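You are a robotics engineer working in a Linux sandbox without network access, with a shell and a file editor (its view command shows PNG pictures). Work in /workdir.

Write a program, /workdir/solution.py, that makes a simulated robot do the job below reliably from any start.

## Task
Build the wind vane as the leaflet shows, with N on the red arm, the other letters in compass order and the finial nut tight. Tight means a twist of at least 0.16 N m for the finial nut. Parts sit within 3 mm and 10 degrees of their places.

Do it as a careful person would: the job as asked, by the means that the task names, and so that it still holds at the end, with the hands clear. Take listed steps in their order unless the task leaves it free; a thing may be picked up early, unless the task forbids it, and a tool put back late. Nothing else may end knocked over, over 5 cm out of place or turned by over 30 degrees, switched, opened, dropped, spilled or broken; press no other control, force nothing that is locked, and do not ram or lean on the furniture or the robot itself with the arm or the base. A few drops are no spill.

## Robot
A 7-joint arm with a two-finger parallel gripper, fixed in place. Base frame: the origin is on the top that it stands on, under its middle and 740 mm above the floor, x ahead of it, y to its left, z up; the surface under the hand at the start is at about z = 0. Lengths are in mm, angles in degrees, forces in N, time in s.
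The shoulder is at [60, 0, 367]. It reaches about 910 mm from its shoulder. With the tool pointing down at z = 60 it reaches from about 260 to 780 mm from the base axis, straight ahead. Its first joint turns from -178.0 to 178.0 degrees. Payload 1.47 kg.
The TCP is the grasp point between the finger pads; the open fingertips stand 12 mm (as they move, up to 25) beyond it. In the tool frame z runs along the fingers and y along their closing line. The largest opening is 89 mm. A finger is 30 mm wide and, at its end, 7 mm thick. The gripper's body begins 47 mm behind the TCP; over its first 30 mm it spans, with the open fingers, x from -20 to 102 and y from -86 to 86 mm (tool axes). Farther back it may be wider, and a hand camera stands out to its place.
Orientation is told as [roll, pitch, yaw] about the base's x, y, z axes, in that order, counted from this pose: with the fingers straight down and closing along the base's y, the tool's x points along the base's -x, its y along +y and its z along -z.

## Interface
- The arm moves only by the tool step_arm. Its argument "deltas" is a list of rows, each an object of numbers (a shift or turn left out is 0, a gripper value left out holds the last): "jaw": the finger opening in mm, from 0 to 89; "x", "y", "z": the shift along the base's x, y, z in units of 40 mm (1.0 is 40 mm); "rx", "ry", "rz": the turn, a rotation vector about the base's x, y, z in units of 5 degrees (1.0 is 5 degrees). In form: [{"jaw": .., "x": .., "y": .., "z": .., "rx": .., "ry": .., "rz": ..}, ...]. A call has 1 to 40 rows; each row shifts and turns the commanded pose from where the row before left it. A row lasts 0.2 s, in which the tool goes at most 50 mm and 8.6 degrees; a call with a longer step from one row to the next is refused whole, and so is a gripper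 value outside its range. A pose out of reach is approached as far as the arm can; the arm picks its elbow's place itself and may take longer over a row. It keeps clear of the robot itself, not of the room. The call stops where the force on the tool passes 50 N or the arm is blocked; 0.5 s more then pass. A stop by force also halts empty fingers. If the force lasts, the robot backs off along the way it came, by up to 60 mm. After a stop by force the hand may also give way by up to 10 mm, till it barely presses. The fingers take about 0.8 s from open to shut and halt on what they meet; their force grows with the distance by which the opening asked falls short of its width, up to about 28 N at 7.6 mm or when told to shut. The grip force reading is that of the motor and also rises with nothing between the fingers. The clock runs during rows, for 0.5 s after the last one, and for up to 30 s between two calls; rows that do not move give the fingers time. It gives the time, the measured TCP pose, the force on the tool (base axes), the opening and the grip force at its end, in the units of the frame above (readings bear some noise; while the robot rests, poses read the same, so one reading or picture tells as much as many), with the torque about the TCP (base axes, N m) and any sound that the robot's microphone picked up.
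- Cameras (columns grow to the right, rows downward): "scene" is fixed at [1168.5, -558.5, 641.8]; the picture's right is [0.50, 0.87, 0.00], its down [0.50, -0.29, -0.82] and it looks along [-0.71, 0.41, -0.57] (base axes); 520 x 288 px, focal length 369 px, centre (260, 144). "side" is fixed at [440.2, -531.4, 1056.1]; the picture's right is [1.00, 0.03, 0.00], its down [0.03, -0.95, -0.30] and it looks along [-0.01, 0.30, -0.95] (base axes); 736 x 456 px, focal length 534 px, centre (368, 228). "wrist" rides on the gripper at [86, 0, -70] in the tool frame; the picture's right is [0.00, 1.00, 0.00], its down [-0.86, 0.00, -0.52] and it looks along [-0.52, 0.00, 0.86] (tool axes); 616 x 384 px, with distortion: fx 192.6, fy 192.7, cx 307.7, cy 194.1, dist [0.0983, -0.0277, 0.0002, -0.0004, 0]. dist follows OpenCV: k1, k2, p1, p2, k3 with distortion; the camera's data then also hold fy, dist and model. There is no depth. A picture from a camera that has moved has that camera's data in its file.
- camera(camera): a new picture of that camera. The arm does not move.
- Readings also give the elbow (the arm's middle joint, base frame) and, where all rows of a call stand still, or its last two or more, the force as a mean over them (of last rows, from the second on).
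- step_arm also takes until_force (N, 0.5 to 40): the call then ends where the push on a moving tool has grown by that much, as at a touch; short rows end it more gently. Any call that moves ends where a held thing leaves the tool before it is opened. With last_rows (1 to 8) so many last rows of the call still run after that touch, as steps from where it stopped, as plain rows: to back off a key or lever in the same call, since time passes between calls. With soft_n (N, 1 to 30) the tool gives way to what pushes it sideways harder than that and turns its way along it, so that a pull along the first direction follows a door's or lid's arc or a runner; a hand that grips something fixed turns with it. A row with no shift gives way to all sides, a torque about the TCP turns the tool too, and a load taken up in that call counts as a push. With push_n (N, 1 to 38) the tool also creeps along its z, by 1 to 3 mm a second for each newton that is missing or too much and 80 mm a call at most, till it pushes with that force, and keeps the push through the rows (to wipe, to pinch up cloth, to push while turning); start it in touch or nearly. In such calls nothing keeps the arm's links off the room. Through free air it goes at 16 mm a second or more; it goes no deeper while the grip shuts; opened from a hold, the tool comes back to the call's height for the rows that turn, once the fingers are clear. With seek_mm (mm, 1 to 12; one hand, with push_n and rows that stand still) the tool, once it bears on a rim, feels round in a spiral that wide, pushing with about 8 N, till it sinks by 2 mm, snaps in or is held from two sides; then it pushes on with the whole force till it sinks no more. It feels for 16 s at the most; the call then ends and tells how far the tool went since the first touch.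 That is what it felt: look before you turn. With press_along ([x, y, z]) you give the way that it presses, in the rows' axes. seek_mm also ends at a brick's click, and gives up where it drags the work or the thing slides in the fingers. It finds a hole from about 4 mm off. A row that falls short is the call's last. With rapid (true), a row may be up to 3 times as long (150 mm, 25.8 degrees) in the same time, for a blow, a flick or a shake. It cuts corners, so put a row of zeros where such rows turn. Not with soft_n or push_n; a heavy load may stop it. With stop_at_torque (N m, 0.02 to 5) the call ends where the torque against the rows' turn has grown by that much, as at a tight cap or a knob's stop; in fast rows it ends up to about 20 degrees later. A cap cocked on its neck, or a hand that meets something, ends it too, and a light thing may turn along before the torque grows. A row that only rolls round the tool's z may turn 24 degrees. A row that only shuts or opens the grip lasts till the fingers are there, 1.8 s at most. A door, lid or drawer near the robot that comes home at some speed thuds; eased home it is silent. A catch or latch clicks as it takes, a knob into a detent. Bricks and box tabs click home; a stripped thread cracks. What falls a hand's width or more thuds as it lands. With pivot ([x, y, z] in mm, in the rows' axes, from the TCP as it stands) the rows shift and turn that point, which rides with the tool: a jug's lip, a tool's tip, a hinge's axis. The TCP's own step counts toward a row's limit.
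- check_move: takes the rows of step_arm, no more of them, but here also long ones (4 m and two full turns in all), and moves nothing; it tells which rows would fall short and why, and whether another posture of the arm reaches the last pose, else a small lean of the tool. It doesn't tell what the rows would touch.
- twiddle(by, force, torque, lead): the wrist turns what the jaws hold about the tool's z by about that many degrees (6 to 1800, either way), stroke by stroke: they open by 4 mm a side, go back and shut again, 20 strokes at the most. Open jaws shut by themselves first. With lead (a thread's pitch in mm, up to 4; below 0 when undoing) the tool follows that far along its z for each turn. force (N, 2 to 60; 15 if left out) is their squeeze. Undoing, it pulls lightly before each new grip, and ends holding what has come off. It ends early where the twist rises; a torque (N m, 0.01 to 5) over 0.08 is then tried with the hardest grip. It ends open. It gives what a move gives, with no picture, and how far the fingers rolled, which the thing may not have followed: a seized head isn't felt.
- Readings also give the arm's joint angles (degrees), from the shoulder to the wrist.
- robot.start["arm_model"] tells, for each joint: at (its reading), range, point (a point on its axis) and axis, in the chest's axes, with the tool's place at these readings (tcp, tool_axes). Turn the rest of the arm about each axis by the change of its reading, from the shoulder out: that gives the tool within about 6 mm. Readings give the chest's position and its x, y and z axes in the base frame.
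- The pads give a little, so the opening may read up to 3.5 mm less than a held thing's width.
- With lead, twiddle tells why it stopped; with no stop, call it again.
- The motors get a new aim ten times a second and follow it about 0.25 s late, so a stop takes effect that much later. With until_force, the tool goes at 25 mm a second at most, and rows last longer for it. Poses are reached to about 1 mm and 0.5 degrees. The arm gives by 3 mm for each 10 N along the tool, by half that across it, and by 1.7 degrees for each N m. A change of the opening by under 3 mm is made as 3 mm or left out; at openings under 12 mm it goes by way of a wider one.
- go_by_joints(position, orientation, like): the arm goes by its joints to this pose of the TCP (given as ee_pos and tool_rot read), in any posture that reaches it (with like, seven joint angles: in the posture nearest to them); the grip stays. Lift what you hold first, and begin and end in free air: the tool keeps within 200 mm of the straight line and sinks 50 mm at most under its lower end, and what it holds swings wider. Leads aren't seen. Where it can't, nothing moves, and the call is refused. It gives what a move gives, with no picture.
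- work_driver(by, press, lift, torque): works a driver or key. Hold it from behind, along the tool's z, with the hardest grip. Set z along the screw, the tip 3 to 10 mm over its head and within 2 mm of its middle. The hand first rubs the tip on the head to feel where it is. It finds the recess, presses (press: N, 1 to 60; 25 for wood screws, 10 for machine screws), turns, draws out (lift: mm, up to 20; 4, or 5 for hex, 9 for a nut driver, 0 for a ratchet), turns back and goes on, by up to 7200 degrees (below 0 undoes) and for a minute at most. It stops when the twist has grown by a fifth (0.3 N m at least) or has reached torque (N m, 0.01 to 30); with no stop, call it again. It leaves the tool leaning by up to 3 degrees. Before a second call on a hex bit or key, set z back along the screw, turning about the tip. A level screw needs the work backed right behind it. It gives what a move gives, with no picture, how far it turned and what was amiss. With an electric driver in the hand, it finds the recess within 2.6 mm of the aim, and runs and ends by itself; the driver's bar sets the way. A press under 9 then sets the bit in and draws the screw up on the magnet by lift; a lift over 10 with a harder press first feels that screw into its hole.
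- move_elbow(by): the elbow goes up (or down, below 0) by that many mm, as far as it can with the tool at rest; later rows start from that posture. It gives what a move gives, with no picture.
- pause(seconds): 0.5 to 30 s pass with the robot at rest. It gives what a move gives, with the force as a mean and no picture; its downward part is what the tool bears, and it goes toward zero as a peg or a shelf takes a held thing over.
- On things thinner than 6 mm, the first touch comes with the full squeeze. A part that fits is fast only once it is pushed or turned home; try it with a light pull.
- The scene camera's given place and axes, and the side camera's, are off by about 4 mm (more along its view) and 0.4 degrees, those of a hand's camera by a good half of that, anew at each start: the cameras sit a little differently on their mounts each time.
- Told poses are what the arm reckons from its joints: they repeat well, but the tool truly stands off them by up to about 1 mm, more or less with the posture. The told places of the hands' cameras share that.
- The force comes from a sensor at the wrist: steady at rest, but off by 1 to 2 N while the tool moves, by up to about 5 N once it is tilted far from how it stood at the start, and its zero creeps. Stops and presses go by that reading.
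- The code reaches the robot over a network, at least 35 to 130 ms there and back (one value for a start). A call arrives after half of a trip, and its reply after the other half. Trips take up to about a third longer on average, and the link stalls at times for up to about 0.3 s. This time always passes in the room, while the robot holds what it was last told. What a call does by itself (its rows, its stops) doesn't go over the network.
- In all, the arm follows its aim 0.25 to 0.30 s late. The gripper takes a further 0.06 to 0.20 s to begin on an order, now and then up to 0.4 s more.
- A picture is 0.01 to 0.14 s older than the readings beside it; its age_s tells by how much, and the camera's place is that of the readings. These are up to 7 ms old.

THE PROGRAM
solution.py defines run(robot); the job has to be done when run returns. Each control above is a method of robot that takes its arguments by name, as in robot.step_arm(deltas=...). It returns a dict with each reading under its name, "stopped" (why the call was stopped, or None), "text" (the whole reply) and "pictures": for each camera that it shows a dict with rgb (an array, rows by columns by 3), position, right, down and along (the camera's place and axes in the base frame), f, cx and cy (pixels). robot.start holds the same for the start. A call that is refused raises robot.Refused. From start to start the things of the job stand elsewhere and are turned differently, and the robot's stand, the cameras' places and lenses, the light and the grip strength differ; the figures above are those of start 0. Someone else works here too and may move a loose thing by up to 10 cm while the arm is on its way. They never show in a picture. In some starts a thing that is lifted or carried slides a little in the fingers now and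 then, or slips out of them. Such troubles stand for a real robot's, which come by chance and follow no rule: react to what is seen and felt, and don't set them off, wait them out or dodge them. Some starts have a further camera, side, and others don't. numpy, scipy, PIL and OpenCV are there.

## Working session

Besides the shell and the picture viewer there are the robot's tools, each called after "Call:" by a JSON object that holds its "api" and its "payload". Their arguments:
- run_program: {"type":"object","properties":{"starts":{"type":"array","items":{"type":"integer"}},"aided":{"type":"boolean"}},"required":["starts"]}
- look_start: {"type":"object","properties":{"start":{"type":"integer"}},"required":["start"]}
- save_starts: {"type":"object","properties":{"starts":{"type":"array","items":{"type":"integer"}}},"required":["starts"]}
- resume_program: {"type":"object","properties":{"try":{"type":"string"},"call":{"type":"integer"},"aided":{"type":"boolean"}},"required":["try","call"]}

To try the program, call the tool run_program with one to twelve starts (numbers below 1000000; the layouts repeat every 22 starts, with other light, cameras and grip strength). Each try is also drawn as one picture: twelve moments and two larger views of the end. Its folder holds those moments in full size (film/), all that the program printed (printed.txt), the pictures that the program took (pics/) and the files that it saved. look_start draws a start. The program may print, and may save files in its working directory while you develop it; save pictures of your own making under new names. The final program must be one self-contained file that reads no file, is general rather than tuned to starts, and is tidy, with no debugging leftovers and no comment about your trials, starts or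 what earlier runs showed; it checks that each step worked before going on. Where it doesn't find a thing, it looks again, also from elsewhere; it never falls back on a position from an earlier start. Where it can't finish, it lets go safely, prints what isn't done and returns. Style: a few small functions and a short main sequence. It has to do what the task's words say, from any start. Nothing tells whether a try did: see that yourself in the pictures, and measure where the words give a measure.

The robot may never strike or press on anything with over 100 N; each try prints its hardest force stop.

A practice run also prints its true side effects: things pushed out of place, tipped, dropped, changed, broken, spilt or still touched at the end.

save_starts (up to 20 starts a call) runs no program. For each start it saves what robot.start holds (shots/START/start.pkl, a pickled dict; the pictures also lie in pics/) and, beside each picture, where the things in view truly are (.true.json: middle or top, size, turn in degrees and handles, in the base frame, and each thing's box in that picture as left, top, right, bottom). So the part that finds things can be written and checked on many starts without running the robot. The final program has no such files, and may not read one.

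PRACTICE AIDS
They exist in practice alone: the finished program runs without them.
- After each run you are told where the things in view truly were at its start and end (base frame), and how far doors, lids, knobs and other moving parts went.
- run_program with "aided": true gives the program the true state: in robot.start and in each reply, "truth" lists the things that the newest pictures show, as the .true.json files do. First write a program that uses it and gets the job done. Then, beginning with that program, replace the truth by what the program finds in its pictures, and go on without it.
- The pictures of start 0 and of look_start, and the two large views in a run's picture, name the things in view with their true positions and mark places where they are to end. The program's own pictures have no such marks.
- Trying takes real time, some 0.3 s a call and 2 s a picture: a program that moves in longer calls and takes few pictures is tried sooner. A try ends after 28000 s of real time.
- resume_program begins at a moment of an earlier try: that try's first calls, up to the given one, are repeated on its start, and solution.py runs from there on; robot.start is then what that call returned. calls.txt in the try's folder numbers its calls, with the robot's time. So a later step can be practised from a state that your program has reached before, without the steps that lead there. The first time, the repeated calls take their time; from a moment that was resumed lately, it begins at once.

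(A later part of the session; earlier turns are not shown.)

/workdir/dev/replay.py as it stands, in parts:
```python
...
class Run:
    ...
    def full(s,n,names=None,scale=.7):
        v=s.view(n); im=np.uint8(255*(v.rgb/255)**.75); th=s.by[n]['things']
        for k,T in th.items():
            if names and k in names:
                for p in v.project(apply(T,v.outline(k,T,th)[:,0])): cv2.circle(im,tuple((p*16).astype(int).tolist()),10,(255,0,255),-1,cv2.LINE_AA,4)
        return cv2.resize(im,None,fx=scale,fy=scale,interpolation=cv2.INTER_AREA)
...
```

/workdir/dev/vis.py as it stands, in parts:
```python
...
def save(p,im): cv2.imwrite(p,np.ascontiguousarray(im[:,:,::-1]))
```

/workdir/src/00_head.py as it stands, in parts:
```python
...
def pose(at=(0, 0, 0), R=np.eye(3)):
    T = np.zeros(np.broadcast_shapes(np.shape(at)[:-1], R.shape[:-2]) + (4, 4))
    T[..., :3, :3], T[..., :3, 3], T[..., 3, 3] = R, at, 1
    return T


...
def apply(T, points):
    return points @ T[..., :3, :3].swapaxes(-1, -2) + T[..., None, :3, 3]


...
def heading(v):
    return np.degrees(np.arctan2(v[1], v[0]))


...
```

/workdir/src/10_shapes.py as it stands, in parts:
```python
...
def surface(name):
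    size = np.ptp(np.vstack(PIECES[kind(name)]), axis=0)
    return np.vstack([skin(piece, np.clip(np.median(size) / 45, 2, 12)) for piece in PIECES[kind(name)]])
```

Call:
{"api": "run_program", "payload": {"starts": [128,129,130,131,132,133,134,135,136,141,143,146], "aided": true}}

```text
start 128: the program ran to its end; ended at 1829 s after 1040 calls; force stops 0; side effects: none; picture: runs/042_start128/film.png
truly, at the start (base frame, mm): north letter middle [362.0, 22.0, 27.0], turned 89.0 degrees; east letter middle [207.0, 128.0, 27.0], turned 124.0 degrees; south letter middle [440.0, -70.0, 27.0], turned -104.0 degrees; west letter middle [564.0, 18.0, 27.0], turned -120.0 degrees; ball bearing middle [267.0, -152.0, 5.0], turned 5.0 degrees; cup hub middle [241.0, 63.0, 11.0], turned 21.0 degrees; wind scoop middle [684.0, 211.0, 9.0], turned -44.0 degrees; wind scoop middle [745.0, 296.0, 9.0], turned 27.0 degrees; wind scoop middle [570.0, 280.0, 9.0], turned 141.0 degrees; hub cover middle [721.0, 449.0, 15.0], turned 108.0 degrees; fish vane middle [556.0, 82.0, 32.0], turned 45.0 degrees; finial nut middle [451.0, 533.0, 14.0], turned -152.0 degrees; leaflet middle [212.0, 494.0, 133.0], turned 38.0 degrees; compass cross middle [435.0, 202.0, 73.0], turned 45.0 degrees; cup board middle [573.0, 373.0, 10.0], turned 55.0 degrees
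truly, at the end (base frame, mm): north letter middle [360.0, 276.0, 41.0], turned 44.0 degrees; east letter middle [509.0, 276.0, 41.0], turned 45.0 degrees; south letter middle [508.0, 127.0, 41.0], turned 44.0 degrees; west letter middle [360.0, 127.0, 41.0], turned -135.0 degrees; ball bearing middle [434.0, 202.0, 55.0], turned -4.0 degrees; cup hub middle [434.0, 201.0, 71.0], turned 44.0 degrees; wind scoop middle [446.0, 248.0, 85.0], turned 74.0 degrees; wind scoop middle [388.0, 188.0, 85.0], turned -166.0 degrees; wind scoop middle [469.0, 168.0, 85.0], turned -46.0 degrees; hub cover middle [434.0, 201.0, 97.0], turned -71.0 degrees; fish vane middle [427.0, 194.0, 132.0], turned 45.0 degrees; finial nut middle [434.0, 202.0, 148.0], turned -33.0 degrees; compass cross middle [434.0, 202.0, 73.0], turned 45.0 degrees; vane rest middle [555.0, 81.0, 12.0], turned 45.0 degrees; cup board middle [573.0, 373.0, 10.0], turned 55.0 degrees; leaflet middle [212.0, 494.0, 133.0], turned 38.0 degrees
scoop 2: it does not sit on its seat
The wind vane is built.

start 129: the program ran to its end; ended at 1905 s after 1092 calls; force stops 1, the hardest at 50 N; side effects: none; picture: runs/042_start129/film.png
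truly, at the start (base frame, mm): north letter middle [731.0, -85.0, 27.0], turned -154.0 degrees; east letter middle [688.0, -298.0, 27.0], turned 122.0 degrees; south letter middle [807.0, 59.0, 27.0], turned 60.0 degrees; west letter middle [735.0, -203.0, 27.0], turned -71.0 degrees; ball bearing middle [730.0, 58.0, 5.0], turned -43.0 degrees; cup hub middle [759.0, -12.0, 11.0], turned 16.0 degrees; wind scoop middle [483.0, -302.0, 9.0], turned -169.0 degrees; wind scoop middle [189.0, -178.0, 9.0], turned 104.0 degrees; wind scoop middle [343.0, -124.0, 21.0], turned 22.0 degrees; hub cover middle [377.0, -312.0, 15.0], turned -101.0 degrees; fish vane middle [456.0, 56.0, 32.0], turned 170.0 degrees; finial nut middle [211.0, -304.0, 14.0], turned 162.0 degrees; vane rest middle [516.0, 51.0, 12.0], turned 174.0 degrees; compass cross middle [550.0, -135.0, 73.0], turned -180.0 degrees; cup board middle [277.0, -115.0, 10.0], turned -174.0 degrees
truly, at the end (base frame, mm): north letter middle [550.0, -240.0, 41.0], turned 179.0 degrees; east letter middle [445.0, -135.0, 41.0], turned -180.0 degrees; south letter middle [550.0, -30.0, 41.0], turned -180.0 degrees; west letter middle [655.0, -135.0, 41.0], turned -1.0 degrees; ball bearing middle [550.0, -135.0, 55.0], turned -24.0 degrees; cup hub middle [550.0, -134.0, 71.0], turned 177.0 degrees; wind scoop middle [551.0, -86.0, 85.0], turned 87.0 degrees; wind scoop middle [591.0, -159.0, 85.0], turned -33.0 degrees; wind scoop middle [507.0, -158.0, 85.0], turned -153.0 degrees; hub cover middle [550.0, -135.0, 97.0], turned 160.0 degrees; fish vane middle [561.0, -135.0, 132.0], turned -180.0 degrees; finial nut middle [550.0, -135.0, 148.0], turned -92.0 degrees; compass cross middle [550.0,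 -135.0, 73.0], turned -180.0 degrees; vane rest middle [516.0, 51.0, 12.0], turned 175.0 degrees; leaflet middle [667.0, -455.0, 133.0], turned -180.0 degrees; cup board middle [277.0, -115.0, 10.0], turned -175.0 degrees
scoop 1: the hand met something
scoop 1: the hand met something
scoop 1: the hand met something
scoop 1: the hand met something
scoop 1: the hand met something
scoop 1: the hand met something
scoop 1: out of reach
The wind vane is built.

start 130: the program ran to its end; ended at 1600 s after 876 calls; force stops 0; side effects: none; picture: runs/042_start130/film.png
truly, at the start (base frame, mm): north letter middle [634.0, -97.0, 27.0], turned -166.0 degrees; east letter middle [624.0, 44.0, 27.0], turned -6.0 degrees; south letter middle [774.0, -52.0, 27.0], turned -157.0 degrees; west letter middle [863.0, -119.0, 27.0], turned -25.0 degrees; ball bearing middle [652.0, 2.0, 5.0], turned 167.0 degrees; cup hub middle [673.0, -189.0, 11.0], turned 6.0 degrees; wind scoop middle [261.0, 41.0, 9.0], turned -173.0 degrees; wind scoop middle [278.0, -284.0, 9.0], turned -3.0 degrees; wind scoop middle [253.0, 16.0, 9.0], turned -2.0 degrees; hub cover middle [37.0, -313.0, 15.0], turned 74.0 degrees; fish vane middle [472.0, 35.0, 32.0], turned 179.0 degrees; finial nut middle [174.0, -235.0, 14.0], turned 74.0 degrees; compass cross middle [450.0, -135.0, 73.0], turned -180.0 degrees; vane rest middle [425.0, 42.0, 12.0], turned 174.0 degrees; leaflet middle [531.0, -456.0, 133.0], turned 177.0 degrees; cup board middle [227.0, -102.0, 10.0], turned -178.0 degrees
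truly, at the end (base frame, mm): north letter middle [448.0, -239.0, 41.0], turned 180.0 degrees; east letter middle [344.0, -134.0, 41.0], turned 180.0 degrees; south letter middle [448.0, -29.0, 41.0], turned 179.0 degrees; west letter middle [553.0, -134.0, 41.0], turned -179.0 degrees; ball bearing middle [448.0, -134.0, 55.0], turned 68.0 degrees; cup hub middle [448.0, -134.0, 71.0], turned -180.0 degrees; wind scoop middle [491.0, -156.0, 85.0], turned -30.0 degrees; wind scoop middle [407.0, -160.0, 85.0], turned -149.0 degrees; wind scoop middle [446.0, -85.0, 85.0], turned 90.0 degrees; hub cover middle [448.0, -134.0, 97.0], turned 172.0 degrees; fish vane middle [459.0, -134.0, 132.0], turned -180.0 degrees; finial nut middle [448.0, -134.0, 148.0], turned -58.0 degrees; compass cross middle [448.0, -134.0, 73.0], turned -180.0 degrees; leaflet middle [531.0, -456.0, 133.0], turned 177.0 degrees; vane rest middle [425.0, 43.0, 12.0], turned 174.0 degrees; cup board middle [227.0, -102.0, 10.0], turned -178.0 degrees
The wind vane is built.

start 131: the program ran to its end; ended at 2063 s after 1204 calls; force stops 0; side effects: none; picture: runs/042_start131/film.png
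truly, at the start (base frame, mm): north letter middle [279.0, -52.0, 27.0], turned 81.0 degrees; east letter middle [322.0, 245.0, 27.0], turned 27.0 degrees; south letter middle [416.0, -61.0, 27.0], turned -97.0 degrees; west letter middle [263.0, 16.0, 27.0], turned -83.0 degrees; ball bearing middle [378.0, 36.0, 5.0], turned -28.0 degrees; cup hub middle [352.0, -39.0, 11.0], turned 137.0 degrees; wind scoop middle [680.0, 255.0, 21.0], turned -174.0 degrees; wind scoop middle [762.0, 299.0, 9.0], turned 62.0 degrees; wind scoop middle [659.0, 480.0, 9.0], turned -46.0 degrees; hub cover middle [490.0, 421.0, 15.0], turned 6.0 degrees; fish vane middle [586.0, 37.0, 32.0], turned -136.0 degrees; finial nut middle [809.0, 243.0, 14.0], turned -9.0 degrees; vane rest middle [572.0, 3.0, 12.0], turned 50.0 degrees; compass cross middle [470.0, 166.0, 73.0], turned 45.0 degrees
truly, at the end (base frame, mm): north letter middle [396.0, 240.0, 41.0], turned 45.0 degrees; east letter middle [545.0, 240.0, 41.0], turned 45.0 degrees; south letter middle [545.0, 92.0, 41.0], turned 45.0 degrees; west letter middle [396.0, 91.0, 41.0], turned 45.0 degrees; ball bearing middle [470.0, 166.0, 55.0], turned 114.0 degrees; cup hub middle [470.0, 166.0, 71.0], turned 91.0 degrees; wind scoop middle [443.0, 207.0, 85.0], turned 121.0 degrees; wind scoop middle [448.0, 123.0, 85.0], turned -119.0 degrees; wind scoop middle [518.0, 169.0, 85.0], turned 1.0 degrees; hub cover middle [470.0, 166.0, 97.0], turned 79.0 degrees; fish vane middle [462.0, 158.0, 132.0], turned 45.0 degrees; finial nut middle [470.0, 166.0, 148.0], turned 80.0 degrees; compass cross middle [470.0, 166.0, 73.0], turned 45.0 degrees; vane rest middle [572.0, 3.0, 12.0], turned 50.0 degrees; cup board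 middle [651.0, 308.0, 10.0], turned 46.0 degrees
scoop 2: it does not sit on its seat
scoop 2: the held thing left the tool; the commanded pose is now the measured one
scoop 2: the hand met something
scoop 2: the hand met something
The wind vane is built.

start 132: the program ran to its end; ended at 1815 s after 1009 calls; force stops 0; side effects: none; picture: runs/042_start132/film.png
truly, at the start (base frame, mm): north letter middle [247.0, -95.0, 27.0], turned -136.0 degrees; east letter middle [208.0, -215.0, 27.0], turned 151.0 degrees; south letter middle [294.0, -231.0, 27.0], turned 45.0 degrees; west letter middle [290.0, 53.0, 27.0], turned 64.0 degrees; ball bearing middle [88.0, -291.0, 5.0], turned -33.0 degrees; cup hub middle [249.0, -26.0, 11.0], turned -86.0 degrees; wind scoop middle [561.0, -293.0, 9.0], turned 103.0 degrees; wind scoop middle [703.0, -302.0, 25.0], turned 78.0 degrees; wind scoop middle [765.0, 49.0, 9.0], turned -12.0 degrees; hub cover middle [643.0, 15.0, 15.0], turned -147.0 degrees; fish vane middle [380.0, -289.0, 32.0], turned 172.0 degrees; finial nut middle [779.0, -233.0, 14.0], turned 165.0 degrees; compass cross middle [450.0, -115.0, 73.0], turned 0.0 degrees; vane rest middle [441.0, -286.0, 12.0], turned -7.0 degrees; cup board middle [655.0, -205.0, 10.0], turned -4.0 degrees; leaflet middle [355.0, 225.0, 133.0], turned 9.0 degrees
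truly, at the end (base frame, mm): north letter middle [447.0, -10.0, 41.0], turned 0.0 degrees; east letter middle [551.0, -115.0, 41.0], turned 0.0 degrees; south letter middle [447.0, -220.0, 41.0], turned 0.0 degrees; west letter middle [342.0, -115.0, 41.0], turned 179.0 degrees; ball bearing middle [447.0, -115.0, 55.0], turned 137.0 degrees; cup hub middle [447.0, -115.0, 71.0], turned -121.0 degrees; wind scoop middle [488.0, -90.0, 85.0], turned 29.0 degrees; wind scoop middle [404.0, -92.0, 85.0], turned 149.0 degrees; wind scoop middle [448.0, -163.0, 85.0], turned -91.0 degrees; hub cover middle [447.0, -115.0, 97.0], turned -141.0 degrees; fish vane middle [436.0, -115.0, 132.0], turned 0.0 degrees; finial nut middle [447.0, -115.0, 148.0], turned 160.0 degrees; compass cross middle [447.0, -115.0, 73.0], turned 0.0 degrees; vane rest middle [441.0, -286.0, 12.0], turned -7.0 degrees; cup board middle [655.0, -205.0, 10.0], turned -4.0 degrees
E: it slipped out
scoop 1: out of reach
The wind vane is built.

start 133: the program ran to its end; ended at 1663 s after 951 calls; force stops 0; side effects: none; picture: runs/042_start133/film.png
truly, at the start (base frame, mm): north letter middle [690.0, -62.0, 27.0], turned -101.0 degrees; east letter middle [568.0, -313.0, 27.0], turned -72.0 degrees; south letter middle [627.0, -71.0, 27.0], turned 129.0 degrees; west letter middle [681.0, 4.0, 27.0], turned -71.0 degrees; ball bearing middle [683.0, -153.0, 5.0], turned -101.0 degrees; cup hub middle [814.0, -30.0, 11.0], turned -111.0 degrees; wind scoop middle [91.0, -219.0, 9.0], turned -30.0 degrees; wind scoop middle [282.0, -76.0, 9.0], turned 78.0 degrees; wind scoop middle [152.0, -312.0, 9.0], turned 19.0 degrees; hub cover middle [305.0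, -311.0, 15.0], turned -92.0 degrees; fish vane middle [294.0, 24.0, 25.0], turned -177.0 degrees; finial nut middle [159.0, -244.0, 14.0], turned -176.0 degrees; leaflet middle [478.0, -471.0, 133.0], turned -175.0 degrees; compass cross middle [450.0, -135.0, 73.0], turned -180.0 degrees; cup board middle [205.0, -115.0, 10.0], turned -180.0 degrees
truly, at the end (base frame, mm): north letter middle [448.0, -240.0, 41.0], turned -180.0 degrees; east letter middle [343.0, -135.0, 41.0], turned -179.0 degrees; south letter middle [448.0, -30.0, 41.0], turned -180.0 degrees; west letter middle [553.0, -134.0, 41.0], turned 180.0 degrees; ball bearing middle [448.0, -135.0, 55.0], turned -132.0 degrees; cup hub middle [448.0, -135.0, 71.0], turned -63.0 degrees; wind scoop middle [490.0, -160.0, 85.0], turned -33.0 degrees; wind scoop middle [449.0, -87.0, 85.0], turned 87.0 degrees; wind scoop middle [406.0, -159.0, 85.0], turned -153.0 degrees; hub cover middle [448.0, -135.0, 97.0], turned 51.0 degrees; fish vane middle [459.0, -135.0, 132.0], turned 180.0 degrees; finial nut middle [448.0, -135.0, 148.0], turned 177.0 degrees; compass cross middle [448.0, -135.0, 73.0], turned 180.0 degrees; vane rest middle [460.0, 33.0, 12.0], turned -177.0 degrees; leaflet middle [478.0, -471.0, 133.0], turned -175.0 degrees; cup board middle [205.0, -115.0, 10.0], turned -180.0 degrees
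The wind vane is built.

start 134: the program ran to its end; ended at 2112 s after 1168 calls; force stops 0; side effects: none; picture: runs/042_start134/film.png
truly, at the start (base frame, mm): north letter middle [664.0, -315.0, 27.0], turned -137.0 degrees; east letter middle [464.0, -387.0, 27.0], turned -56.0 degrees; south letter middle [767.0, -461.0, 27.0], turned 47.0 degrees; west letter middle [759.0, -182.0, 27.0], turned -152.0 degrees; ball bearing middle [691.0, -446.0, 5.0], turned 106.0 degrees; cup hub middle [745.0, -332.0, 11.0], turned 14.0 degrees; wind scoop middle [293.0, 57.0, 16.0], turned -131.0 degrees; wind scoop middle [376.0, -69.0, 9.0], turned 55.0 degrees; wind scoop middle [332.0, -290.0, 9.0], turned 170.0 degrees; hub cover middle [194.0, -117.0, 15.0], turned -65.0 degrees; fish vane middle [521.0, 35.0, 20.0], turned 152.0 degrees; finial nut middle [379.0, 143.0, 14.0], turned -63.0 degrees; vane rest middle [627.0, -82.0, 12.0], turned 135.0 degrees; cup board middle [313.0, -17.0, 10.0], turned 127.0 degrees; compass cross middle [506.0, -201.0, 73.0], turned 135.0 degrees
truly, at the end (base frame, mm): north letter middle [431.0, -276.0, 41.0], turned 134.0 degrees; east letter middle [431.0, -127.0, 41.0], turned 135.0 degrees; south letter middle [580.0, -128.0, 41.0], turned 135.0 degrees; west letter middle [579.0, -276.0, 41.0], turned 135.0 degrees; ball bearing middle [505.0, -201.0, 55.0], turned -11.0 degrees; cup hub middle [505.0, -201.0, 71.0], turned -106.0 degrees; wind scoop middle [519.0, -248.0, 85.0], turned -76.0 degrees; wind scoop middle [539.0, -167.0, 85.0], turned 44.0 degrees; wind scoop middle [458.0, -190.0, 85.0], turned 164.0 degrees; hub cover middle [505.0, -202.0, 97.0], turned -50.0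 degrees; fish vane middle [513.0, -209.0, 132.0], turned 135.0 degrees; finial nut middle [505.0, -201.0, 148.0], turned -123.0 degrees; compass cross middle [505.0, -201.0, 73.0], turned 135.0 degrees; vane rest middle [627.0, -82.0, 12.0], turned 135.0 degrees; leaflet middle [313.0, -477.0, 133.0], turned 130.0 degrees; cup board middle [313.0, -17.0, 10.0], turned 127.0 degrees
scoop 2: it does not sit on its seat
scoop 2: out of reach
The wind vane is built.

start 135: the program ran to its end; ended at 1734 s after 989 calls; force stops 0; side effects: none; picture: runs/042_start135/film.png
truly, at the start (base frame, mm): north letter middle [683.0, -309.0, 27.0], turned 146.0 degrees; east letter middle [762.0, -65.0, 27.0], turned -122.0 degrees; south letter middle [776.0, -224.0, 27.0], turned 46.0 degrees; west letter middle [702.0, -96.0, 27.0], turned 84.0 degrees; ball bearing middle [778.0, 10.0, 5.0], turned 37.0 degrees; cup hub middle [804.0, -153.0, 11.0], turned -160.0 degrees; wind scoop middle [315.0, -128.0, 21.0], turned -47.0 degrees; wind scoop middle [289.0, 24.0, 9.0], turned 94.0 degrees; wind scoop middle [577.0, -282.0, 9.0], turned 23.0 degrees; hub cover middle [230.0, -341.0, 15.0], turned 62.0 degrees; fish vane middle [516.0, 71.0, 20.0], turned -174.0 degrees; finial nut middle [132.0, -198.0, 14.0], turned -179.0 degrees; cup board middle [298.0, -187.0, 10.0], turned 171.0 degrees; leaflet middle [568.0, -468.0, 133.0], turned 177.0 degrees
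truly, at the end (base frame, mm): north letter middle [550.0, -240.0, 41.0], turned 179.0 degrees; east letter middle [445.0, -135.0, 41.0], turned 180.0 degrees; south letter middle [549.0, -30.0, 41.0], turned -180.0 degrees; west letter middle [654.0, -135.0, 41.0], turned -1.0 degrees; ball bearing middle [550.0, -135.0, 55.0], turned -5.0 degrees; cup hub middle [549.0, -135.0, 71.0], turned 57.0 degrees; wind scoop middle [507.0, -158.0, 85.0], turned -153.0 degrees; wind scoop middle [550.0, -86.0, 85.0], turned 87.0 degrees; wind scoop middle [591.0, -160.0, 85.0], turned -33.0 degrees; hub cover middle [550.0, -135.0, 97.0], turned 68.0 degrees; fish vane middle [561.0, -135.0, 132.0], turned 180.0 degrees; finial nut middle [550.0, -135.0, 148.0], turned 134.0 degrees; compass cross middle [550.0, -135.0, 73.0], turned -180.0 degrees; vane rest middle [540.0, 27.0, 12.0], turned 179.0 degrees; leaflet middle [568.0, -468.0, 133.0], turned 177.0 degrees; cup board middle [297.0, -188.0, 10.0], turned 171.0 degrees
The wind vane is built.

start 136: the program ran to its end; ended at 1537 s after 859 calls; force stops 0; side effects: none; picture: runs/042_start136/film.png
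truly, at the start (base frame, mm): north letter middle [650.0, 354.0, 27.0], turned 2.0 degrees; east letter middle [598.0, 483.0, 27.0], turned 133.0 degrees; south letter middle [491.0, 523.0, 27.0], turned -99.0 degrees; west letter middle [684.0, 401.0, 27.0], turned -60.0 degrees; ball bearing middle [425.0, 101.0, 5.0], turned 6.0 degrees; cup hub middle [582.0, 558.0, 11.0], turned 114.0 degrees; wind scoop middle [290.0, -3.0, 9.0], turned 146.0 degrees; wind scoop middle [306.0, 102.0, 30.0], turned 170.0 degrees; wind scoop middle [208.0, 45.0, 9.0], turned -137.0 degrees; hub cover middle [452.0, 27.0, 15.0], turned -79.0 degrees; fish vane middle [287.0, 347.0, 32.0], turned 42.0 degrees; finial nut middle [284.0, 262.0, 14.0], turned 68.0 degrees; cup board middle [256.0, 134.0, 10.0], turned -128.0 degrees
truly, at the end (base frame, mm): north letter middle [559.0, 219.0, 41.0], turned -135.0 degrees; east letter middle [410.0, 219.0, 41.0], turned -135.0 degrees; south letter middle [411.0, 367.0, 41.0], turned -136.0 degrees; west letter middle [559.0, 367.0, 41.0], turned -136.0 degrees; ball bearing middle [484.0, 293.0, 55.0], turned -48.0 degrees; cup hub middle [484.0, 293.0, 71.0], turned -137.0 degrees; wind scoop middle [471.0, 246.0, 85.0], turned -107.0 degrees; wind scoop middle [450.0, 327.0, 85.0], turned 133.0 degrees; wind scoop middle [531.0, 306.0, 85.0], turned 13.0 degrees; hub cover middle [484.0, 293.0, 97.0], turned 13.0 degrees; fish vane middle [492.0, 301.0, 132.0], turned -136.0 degrees; finial nut middle [484.0, 293.0, 148.0], turned -163.0 degrees; compass cross middle [484.0, 293.0, 73.0], turned -135.0 degrees; vane rest middle [306.0, 389.0, 12.0], turned -133.0 degrees; leaflet middle [755.0, 64.0, 133.0], turned -136.0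 degrees; cup board middle [256.0, 134.0, 10.0], turned -128.0 degrees
The wind vane is built.

start 141: the program ran to its end; ended at 1752 s after 994 calls; force stops 0; side effects: none; picture: runs/042_start141/film.png
truly, at the start (base frame, mm): north letter middle [698.0, -198.0, 27.0], turned -180.0 degrees; east letter middle [722.0, 114.0, 27.0], turned -134.0 degrees; south letter middle [549.0, 189.0, 27.0], turned -7.0 degrees; west letter middle [808.0, -60.0, 27.0], turned 177.0 degrees; ball bearing middle [557.0, -218.0, 5.0], turned -27.0 degrees; cup hub middle [837.0, -208.0, 11.0], turned 177.0 degrees; wind scoop middle [315.0, 133.0, 9.0], turned 21.0 degrees; wind scoop middle [408.0, -47.0, 9.0], turned -61.0 degrees; wind scoop middle [367.0, -152.0, 9.0], turned -29.0 degrees; hub cover middle [217.0, -159.0, 15.0], turned -65.0 degrees; fish vane middle [560.0, 141.0, 32.0], turned -179.0 degrees; finial nut middle [486.0, -218.0, 14.0], turned 118.0 degrees; vane rest middle [561.0, 141.0, 12.0], turned -179.0 degrees; cup board middle [305.0, -15.0, 10.0], turned 180.0 degrees; compass cross middle [550.0, -35.0, 73.0], turned -180.0 degrees
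truly, at the end (base frame, mm): north letter middle [550.0, -140.0, 41.0], turned -180.0 degrees; east letter middle [445.0, -36.0, 41.0], turned -180.0 degrees; south letter middle [548.0, 70.0, 41.0], turned -180.0 degrees; west letter middle [654.0, -34.0, 41.0], turned 179.0 degrees; ball bearing middle [549.0, -35.0, 55.0], turned -27.0 degrees; cup hub middle [549.0, -35.0, 71.0], turned -62.0 degrees; wind scoop middle [549.0, 13.0, 85.0], turned 88.0 degrees; wind scoop middle [591.0, -59.0, 85.0], turned -32.0 degrees; wind scoop middle [507.0, -60.0, 85.0], turned -152.0 degrees; hub cover middle [549.0, -35.0, 97.0], turned -37.0 degrees; fish vane middle [560.0, -35.0, 132.0], turned -179.0 degrees; finial nut middle [549.0, -35.0, 148.0], turned -98.0 degrees; compass cross middle [549.0, -35.0, 73.0], turned -179.0 degrees; leaflet middle [576.0, -373.0, 133.0], turned 175.0 degrees; vane rest middle [561.0, 141.0, 12.0], turned -179.0 degrees; cup board middle [305.0, -15.0, 10.0], turned 180.0 degrees
scoop 1: the held thing left the tool; the commanded pose is now the measured one
The wind vane is built.

start 143: the program ran to its end; ended at 2181 s after 1274 calls; force stops 0; side effects: none; picture: runs/042_start143/film.png
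truly, at the start (base frame, mm): north letter middle [249.0, -140.0, 27.0], turned 115.0 degrees; east letter middle [112.0, -195.0, 27.0], turned -89.0 degrees; south letter middle [313.0, -122.0, 27.0], turned 119.0 degrees; west letter middle [215.0, -78.0, 27.0], turned -61.0 degrees; ball bearing middle [196.0, 128.0, 5.0], turned -9.0 degrees; cup hub middle [220.0, -205.0, 11.0], turned 109.0 degrees; wind scoop middle [716.0, 153.0, 10.0], turned 72.0 degrees; wind scoop middle [300.0, 139.0, 15.0], turned 26.0 degrees; wind scoop middle [533.0, 226.0, 30.0], turned -114.0 degrees; hub cover middle [509.0, 329.0, 15.0], turned -39.0 degrees; fish vane middle [371.0, -230.0, 20.0], turned 51.0 degrees; finial nut middle [576.0, 398.0, 14.0], turned -166.0 degrees; leaflet middle [250.0, 366.0, 133.0], turned 69.0 degrees; cup board middle [602.0, 209.0, 10.0], turned 69.0 degrees; compass cross middle [364.0, 60.0, 73.0], turned 45.0 degrees
truly, at the end (base frame, mm): north letter middle [289.0, 134.0, 41.0], turned 45.0 degrees; east letter middle [438.0, 134.0, 41.0], turned 45.0 degrees; south letter middle [437.0, -14.0, 41.0], turned 45.0 degrees; west letter middle [289.0, -14.0, 41.0], turned 46.0 degrees; ball bearing middle [363.0, 60.0, 55.0], turned -47.0 degrees; cup hub middle [363.0, 59.0, 71.0], turned 47.0 degrees; wind scoop middle [399.0, 28.0, 85.0], turned -43.0 degrees; wind scoop middle [372.0, 107.0, 85.0], turned 77.0 degrees; wind scoop middle [317.0, 43.0, 85.0], turned -163.0 degrees; hub cover middle [363.0, 59.0, 97.0], turned -83.0 degrees; fish vane middle [355.0, 52.0, 132.0], turned 45.0 degrees; finial nut middle [363.0, 60.0, 148.0], turned 44.0 degrees; compass cross middle [363.0, 60.0, 73.0], turned 45.0 degrees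; vane rest middle [448.0, -98.0, 12.0], turned 45.0 degrees; cup board middle [602.0, 209.0, 10.0], turned 69.0 degrees; leaflet middle [249.0, 367.0, 133.0], turned 69.0 degrees
bearing: it does not sit on its seat
bearing: the hand cannot get at it
scoop 1: the held thing left the tool; the commanded pose is now the measured one
The wind vane is built.

start 146: the program ran to its end; ended at 1569 s after 899 calls; force stops 0; side effects: none; picture: runs/042_start146/film.png
truly, at the start (base frame, mm): north letter middle [892.0, 46.0, 27.0], turned -133.0 degrees; east letter middle [803.0, -110.0, 27.0], turned 113.0 degrees; south letter middle [583.0, -235.0, 27.0], turned -26.0 degrees; west letter middle [724.0, 95.0, 27.0], turned -174.0 degrees; ball bearing middle [777.0, 98.0, 5.0], turned -109.0 degrees; cup hub middle [722.0, -164.0, 11.0], turned -167.0 degrees; wind scoop middle [283.0, 91.0, 9.0], turned 33.0 degrees; wind scoop middle [272.0, 12.0, 17.0], turned -22.0 degrees; wind scoop middle [353.0, -214.0, 9.0], turned 142.0 degrees; hub cover middle [233.0, -203.0, 15.0], turned 68.0 degrees; fish vane middle [425.0, 135.0, 32.0], turned 0.0 degrees; finial nut middle [323.0, -332.0, 14.0], turned 158.0 degrees; vane rest middle [512.0, 155.0, 12.0], turned -178.0 degrees; compass cross middle [550.0, -35.0, 73.0], turned -180.0 degrees; cup board middle [308.0, -30.0, 10.0], turned 148.0 degrees
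truly, at the end (base frame, mm): north letter middle [550.0, -140.0, 41.0], turned -179.0 degrees; east letter middle [445.0, -36.0, 41.0], turned 179.0 degrees; south letter middle [549.0, 69.0, 41.0], turned 180.0 degrees; west letter middle [655.0, -35.0, 41.0], turned -1.0 degrees; ball bearing middle [550.0, -35.0, 55.0], turned 101.0 degrees; cup hub middle [550.0, -35.0, 71.0], turned 57.0 degrees; wind scoop middle [550.0, 13.0, 85.0], turned 87.0 degrees; wind scoop middle [508.0, -59.0, 85.0], turned -153.0 degrees; wind scoop middle [591.0, -60.0, 85.0], turned -33.0 degrees; hub cover middle [550.0, -35.0, 97.0], turned 129.0 degrees; fish vane middle [561.0, -35.0, 132.0], turned -180.0 degrees; finial nut middle [550.0, -35.0, 148.0], turned -46.0 degrees; compass cross middle [550.0, -35.0, 73.0], turned -180.0 degrees; leaflet middle [667.0, -375.0, 133.0], turned -178.0 degrees; vane rest middle [512.0, 155.0, 12.0], turned -178.0 degrees; cup board middle [308.0, -30.0, 10.0], turned 148.0 degrees
The wind vane is built.
```

```bash
cd /workdir; grep -n -E 'STOP|!! |advance scoop' runs/042_start129/log.txt | cut -c1-200 | head -60
```

```text
353:  735  advance scoop 1
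365:  769    STOP stopped in row 5: the force on the tool changed by as much as was asked; the commanded pose now lies on the row's line, as far along as the tool got [ 207.7 -206.5   31.3] [0.4 0.2 1
366:  770   !! grip the hand met something
367:  770  !! advance the hand met something
368:  770  advance scoop 1
380:  797    STOP stopped in row 5: the force on the tool changed by as much as was asked; the commanded pose now lies on the row's line, as far along as the tool got [ 208.3 -205.3   31.2] [0.4 0.4 1
381:  799   !! grip the hand met something
382:  799  !! advance the hand met something
383:  799  advance scoop 1
395:  828    STOP stopped in row 5: the force on the tool passed its limit at 50 N (the readings are from after the stop); the commanded pose is now the measured one [ 208.6 -205.9   30.5] [ 0.7 -0.4 
396:  829   !! grip the hand met something
397:  829  !! advance the hand met something
398:  829  advance scoop 1
410:  857    STOP stopped in row 6: the force on the tool changed by as much as was asked; the commanded pose now lies on the row's line, as far along as the tool got [ 208.5 -205.7   30.8] [0.8 0.5 1
411:  859   !! grip the hand met something
412:  859  !! advance the hand met something
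413:  859  advance scoop 1
425:  886    STOP stopped in row 5: the force on the tool changed by as much as was asked; the commanded pose now lies on the row's line, as far along as the tool got [ 209.1 -206.    30.3] [0.9 0.3 1
426:  887   !! grip the hand met something
427:  887  !! advance the hand met something
428:  887  advance scoop 1
440:  914    STOP stopped in row 5: the force on the tool changed by as much as was asked; the commanded pose now lies on the row's line, as far along as the tool got [ 208.9 -206.9   30.5] [0.5 0.2 0
441:  915   !! grip the hand met something
442:  915  !! advance the hand met something
443:  915  advance scoop 1
477:  982  advance scoop 1
488: 1012      !! route out of reach
489: 1012     !! travel out of reach
490: 1012    !! carry out of reach
491: 1012   !! slide_on out of reach
520: 1057  !! advance out of reach
521: 1057  advance scoop 1
581: 1166  advance scoop 2
619: 1253  advance scoop 3
659: 1329  advance scoop 3
852: 1867     STOP the twist at the wrist rose to the torque asked for [ 549.6 -135.5  160.3] [0.8 0.6 0.8] 42.9
```

```bash
cd /workdir; for r in 132 134; do echo "== $r"; grep -n -B22 -A14 '!! route out of reach' runs/042_start$r/log.txt | grep -v ' \. ' | cut -c1-190; done
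```

```text
== 132
411-  888    -> lower True 0s
412-  888    release scoop 1 Hold(w14 c4 skew0)
413-  892  advance scoop 1
414-  892   inspect scoop 1
415-  914    -> look views[75, 76, 77] 2s
416-  914    -> search scoop 0.82 err[-0.8  0.4 -1. ][2. 0. 0.] scoop 0.76 err[-0.8  0.5 -0.9][ 3. -3. -0.] scoop 0.53 err[-4.  -0.1 -1.3][-6. 35. -3.] 1s
417-  914   direct_plan scoop 1
418-  914   -> direct_plan Plan(Hold(w36 c58 skew0) lean 63 at [ 432.2 -106.3   68. ] up [-0. -0.  1.]) 1s
419-  914   grip scoop 1 Hold(w36 c58 skew0)
420-  921    fit scoop 1 [78] share 0.56 moved [-1.1  0.5 -0.6] [-0.6 -1.5  1. ] err[-2.   0.9 -1.5][ 1. -1.  1.]
421-  926    shut 33.2 F [-0.2  0.1  0.6] lean 27
422-  929   slide_on scoop 1 Plan(Hold(w36 c58 skew0) lean 63 at [ 432.2 -106.3   68. ] up [-0. -0.  1.])
423-  929    carry scoop 1 Plan(Hold(w36 c58 skew0) lean 63 at [ 432.2 -106.3   68. ] up [-0. -0.  1.]) 11.5
424:  929      !! route out of reach
425-  929     !! travel out of reach
426-  929    !! carry out of reach
427-  929   !! slide_on out of reach
428-  929   let_go scoop 1 Hold(w36 c58 skew0)
430-  930    parking_plan scoop 1 Hold(w36 c58 skew0)
431-  930    -> parking_plan Plan(Hold(w36 c58 skew0) lean 30 at [ 258.3 -147.2   12.1] up [ 0. -1.  0.]) 0s
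432-  930    set_down scoop 1 Plan(Hold(w36 c58 skew0) lean 30 at [ 258.3 -147.2   12.1] up [ 0. -1.  0.])
433-  930     carry scoop 1 Plan(Hold(w36 c58 skew0) lean 30 at [ 258.3 -147.2   12.1] up [ 0. -1.  0.]) 0
434-  936     INHAND scoop 1 79 lean 30 camup -0.5 nominal err[ 0.8  1.1 -1.2][-180.    2.   -0.] used err[ 0.9  1.4 -0.6][-179.    2.   -0.] w 33.2
436-  938     lower inf
== 134
672- 1319    -> lower True 0s
673- 1319    release scoop 2 Hold(w36 c121 skew0)
674- 1323  advance scoop 2
675- 1323   inspect scoop 2
676- 1341    -> look views[109, 110, 111] 2s
677- 1341    -> search scoop 0.83 err[ 0.  -0.1 -1.3][-2. -1. -0.] scoop 0.72 err[ 0.5 -0.  -1.8][-1. -8. -1.] scoop 0.71 err[-0.3 -0.1 -0.5][-3.  8. -1.] 1s
678- 1341   direct_plan scoop 2
679- 1341   -> direct_plan Plan(Hold(w36 c33 skew0) lean 60 at [ 509.1 -218.4   68.3] up [ 0. -0.  1.]) 1s
680- 1341   grip scoop 2 Hold(w36 c33 skew0)
681- 1352    fit scoop 2 [112] share 0.57 moved [ 1.1 -0.6 -0.9] [0.2 0.3 0.5] err[ 1.1 -0.7 -2.3][-2. -1.  0.]
682- 1356    shut 35.5 F [-0.1  0.2  2.8] lean 32
683- 1360   slide_on scoop 2 Plan(Hold(w36 c33 skew0) lean 60 at [ 509.1 -218.4   68.3] up [ 0. -0.  1.])
684- 1360    carry scoop 2 Plan(Hold(w36 c33 skew0) lean 60 at [ 509.1 -218.4   68.3] up [ 0. -0.  1.]) 11.5
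685: 1360      !! route out of reach
686- 1360     !! travel out of reach
687- 1360    !! carry out of reach
688- 1360   !! slide_on out of reach
689- 1360   let_go scoop 2 Hold(w36 c33 skew0)
691- 1361    parking_plan scoop 2 Hold(w36 c33 skew0)
692- 1361    -> parking_plan Plan(Hold(w36 c33 skew0) lean 30 at [ 498.1 -413.9   12.1] up [ 0. -1.  0.]) 0s
693- 1361    set_down scoop 2 Plan(Hold(w36 c33 skew0) lean 30 at [ 498.1 -413.9   12.1] up [ 0. -1.  0.])
694- 1361     carry scoop 2 Plan(Hold(w36 c33 skew0) lean 30 at [ 498.1 -413.9   12.1] up [ 0. -1.  0.]) 0
695- 1368     INHAND scoop 2 113 lean 30 camup -0.5 nominal err[ 0.1 -1.3 -1.3][-2.  1.  0.] used err[ 0.4 -1.7 -0.4][0. 4. 1.] w 35.5
697- 1370     lower inf
```

```bash
cd /workdir; sed -n '353,367p;383,397p;443,476p' runs/042_start129/log.txt | grep -v ' \. ' | sed -E 's/; the commanded pose[^[]*//' | cut -c1-230
```

```text
  735  advance scoop 1
  735   inspect scoop 1
  753    -> look views[60, 61, 62] 1s
  753    -> search scoop 0.84 err[ 0.6 -0.1 -0.9][-2. -1. -1.] scoop 0.55 err[ 7.3  3.2 -1.9][ 37. -79.  -9.] scoop 0.53 err[6.2 1.6 9.4][-65. 130.  17.] 1s
  753   direct_plan scoop 1
  753   -> direct_plan None 2s
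  753   staging_plan scoop 1
  753    direct_plan scoop 1
  753    -> direct_plan Plan(Hold(w36 c31 skew0) lean 60 at [ 565.3 -144.8   68.1] up [0. 0. 1.]) 1s
  753   -> staging_plan Plan(Hold(w14 c18 skew0) lean 0 at [  53.7 -305.2   12.1] up [ 0. -1.  0.]) 2s
  753   grip scoop 1 Hold(w14 c18 skew0)
  765    fit scoop 1 [63] share 0.68 moved [-0.3 -0.1 -0.4] [ 0.3 -0.7 -0.6] err[-0.2 -0.7 -0.7][-4.  4. -1.]
  769    STOP stopped in row 5: the force on the tool changed by as much as was asked[ 207.7 -206.5   31.3] [0.4 0.2 1.7] 26.1
  770   !! grip the hand met something
  770  !! advance the hand met something
  799  advance scoop 1
  799   inspect scoop 1
  814    -> look views[68, 69, 70] 1s
  814    -> search scoop 0.82 err[ 0.2  0.4 -1.3][-1. -3. -1.] scoop 0.56 err[-0.3 -0.4 -0.5][-11.  10.  -1.] scoop 0.54 err[5.9 1.7 9.4][-67. 131.  18.] 1s
  814   direct_plan scoop 1
  814   -> direct_plan None 0s
  814   staging_plan scoop 1
  814    direct_plan scoop 1
  814    -> direct_plan Plan(Hold(w36 c31 skew0) lean 60 at [ 565.3 -144.8   68.1] up [0. 0. 1.]) 1s
  814   -> staging_plan Plan(Hold(w14 c15 skew0) lean 0 at [ 107.9 -335.8   12.1] up [ 0. -1.  0.]) 2s
  814   grip scoop 1 Hold(w14 c15 skew0)
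  824    fit scoop 1 [71] share 0.72 moved [-0.   0.1 -0.5] [ 0.2  0.  -0.5] err[-0.4 -0.  -0.9][-3.  3. -1.]
  828    STOP stopped in row 5: the force on the tool passed its limit at 50 N (the readings are from after the stop)[ 208.6 -205.9   30.5] [ 0.7 -0.4  1.6] 26.1
  829   !! grip the hand met something
  829  !! advance the hand met something
  915  advance scoop 1
  915   inspect scoop 1
  928    -> look views[84, 85, 86] 1s
  928    -> search scoop 0.86 err[ 0.2  0.1 -1.3][-0. -3. -1.] scoop 0.85 err[-0.1 -0.1 -0.8][-2.  1. -1.] scoop 0.52 err[ 6.7  3.2 -2. ][ 38. -80.  -8.] 1s
  928   direct_plan scoop 1
  928   -> direct_plan None 0s
  928   staging_plan scoop 1
  928    direct_plan scoop 1
  928    -> direct_plan Plan(Hold(w36 c31 skew0) lean 60 at [ 565.3 -144.8   68.1] up [0. 0. 1.]) 1s
  928   -> staging_plan Plan(Hold(w14 c15 skew0) lean 0 at [ 107.2 -273.6   12.1] up [ 0. -1.  0.]) 2s
  928   grip scoop 1 Hold(w14 c15 skew0)
  939    fit scoop 1 [87] share 0.74 moved [ 0.1  0.2 -0.5] [ 0.2 -0.4 -0.5] err[-0.2  0.3 -0.7][-2.  2. -1.]
  944    shut 13.7 F [-0.1  0.5  5.2] lean 4
  947   set_down scoop 1 Plan(Hold(w14 c15 skew0) lean 0 at [ 107.2 -273.6   12.1] up [ 0. -1.  0.])
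  947    carry scoop 1 Plan(Hold(w14 c15 skew0) lean 0 at [ 107.2 -273.6   12.1] up [ 0. -1.  0.]) 0
  957    INHAND scoop 1 88 lean 0 camup -0.0 nominal err[-0.4  0.6 -1.4][156.  90.   0.] used err[-0.4  0.6 -1.5][155.  89.   1.] w 13.7
  959    lower inf
  979    -> lower True 0s
  979    release scoop 1 Hold(w14 c15 skew0)
```

View /workdir/runs/042_start129/film.png

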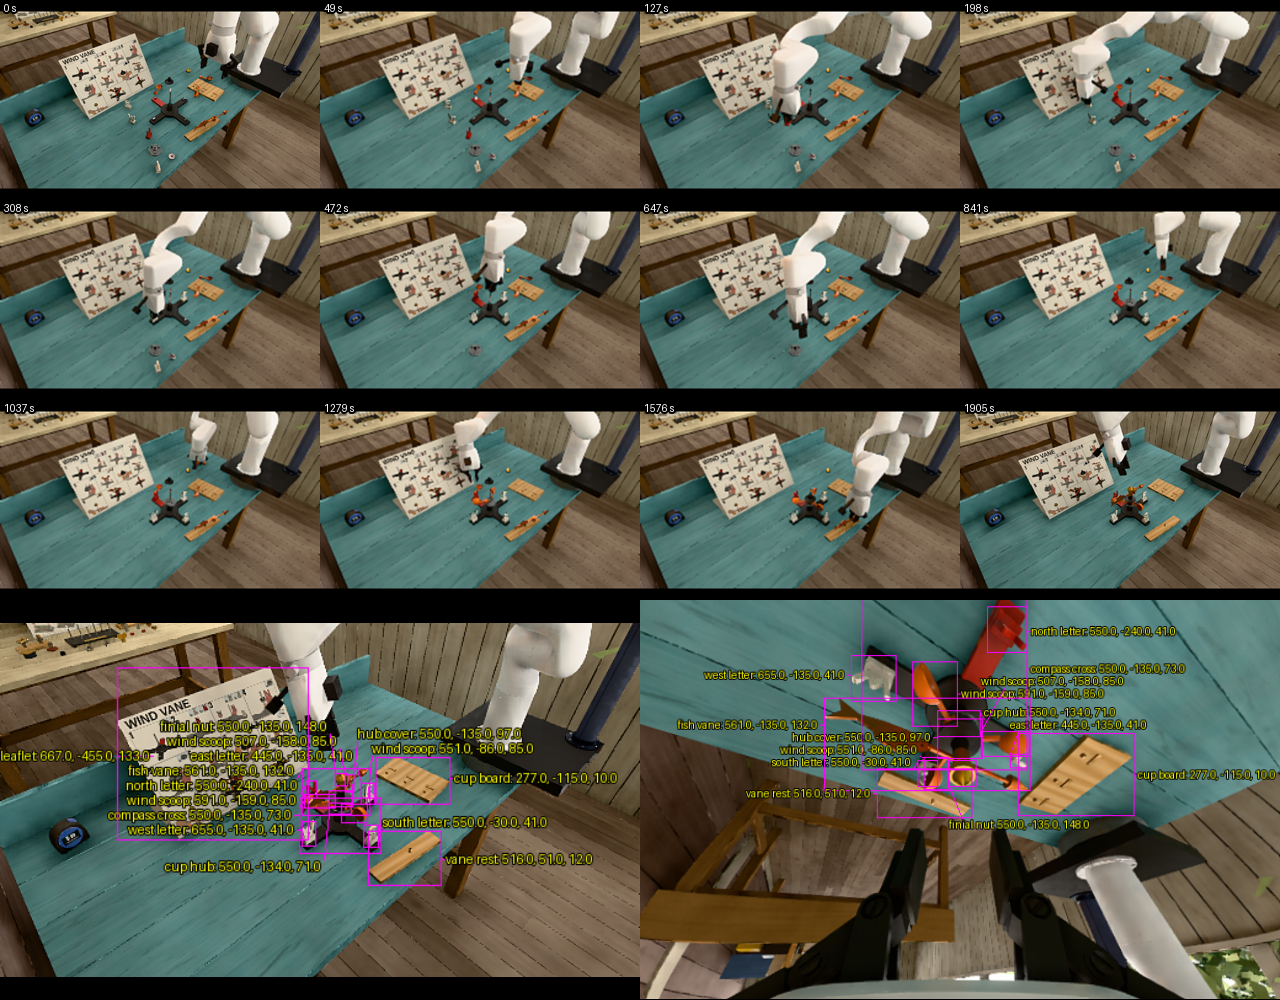

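```bash
cd /workdir; cat > /tmp/a.py <<'EOF'
exec(open('/workdir/dev/replay.py').read())
R=Run('042_start129')
for n in (63,71,87):
    s=R.by[n]; print(n,'tool',s['tool'][:3,3],'told',s['readings']['ee_pos'],s['readings']['tool_rot'],'q',s['joints'])
    T=s['things']['scoop 1']; print('  scoop',T[:3,3],T[2,:3],'block',apply(T,np.array([[0,0,7.]])),'low',apply(T,surface('scoop'))[:,2].min(),'board',s['things']['board'][:3,3],heading(s['things']['board'][:3,0]))
    print('  goal ~',(s['tool']@pose(45*Z))[:3,3])
print(R.cal)
save('/tmp/o.png',np.vstack([R.full(71,['scoop 1','board'],1.0),R.full(69,['scoop 1','board'],1.0)]))
EOF
python /tmp/a.py; grep -n CAL runs/042_start129/log.txt
```

```text
63 tool [ 214.19 -206.13   73.93] told [215.2, -206.1, 74.0] [-5.0, 1.5, -75.9] q [ -97.4     7.04   37.77  165.96  -38.06   14.43 -126.33]
  scoop [ 214.22 -204.28    8.4 ] [ 0.03 -1.    0.09] block [[ 207.45 -205.94    9.04]] low -0.42483218237195786 board [ 276.82 -115.3    -0.55] -174.59737751582884
  goal ~ [ 210.03 -205.95   29.12]
71 tool [ 211.37 -207.01   74.46] told [212.5, -207.3, 74.9] [-3.6, 2.3, -76.3] q [-141.5    28.84   72.57  161.76  -70.86   32.93 -105.93]
  scoop [ 213.74 -203.89    8.46] [ 0.04 -1.    0.06] block [[ 206.95 -205.54    8.89]] low -0.3843179309405862 board [ 276.82 -115.3    -0.55] -174.59737751582884
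  goal ~ [ 208.08 -205.9    29.59]
87 tool [ 211.09 -207.75   73.92] told [212.2, -208.1, 74.4] [-2.9, 3.0, -76.2] q [-144.     33.54   73.47  161.06  -73.16   36.63 -105.83]
  scoop [ 213.72 -203.71    8.38] [ 0.05 -1.    0.05] block [[ 206.93 -205.37    8.75]] low 0.004566241323571418 board [ 276.82 -115.3    -0.55] -174.59737751582884
  goal ~ [ 208.21 -205.98   29.04]
Calibration(offsets=array([ 0.  , -0.06, -0.13,  0.06, -0.06,  0.03,  0.07]), error=array([[ 1.  , -0.  , -0.  ,  1.49],
       [ 0.  ,  1.  , -0.  , -3.16],
       [ 0.  ,  0.  ,  1.  ,  0.94],
       [ 0.  ,  0.  ,  0.  ,  1.  ]]), clarity=np.float64(0.864308321214636))
9:   64   CAL err[-0.1 -0.7  0.2][-0. -0. -0.] [ 0. -1. -1.  1. -1.  0.  1.] [ 1.5 -3.2  0.9] [ 0.  -0.2  0. ] clarity 0.86
```

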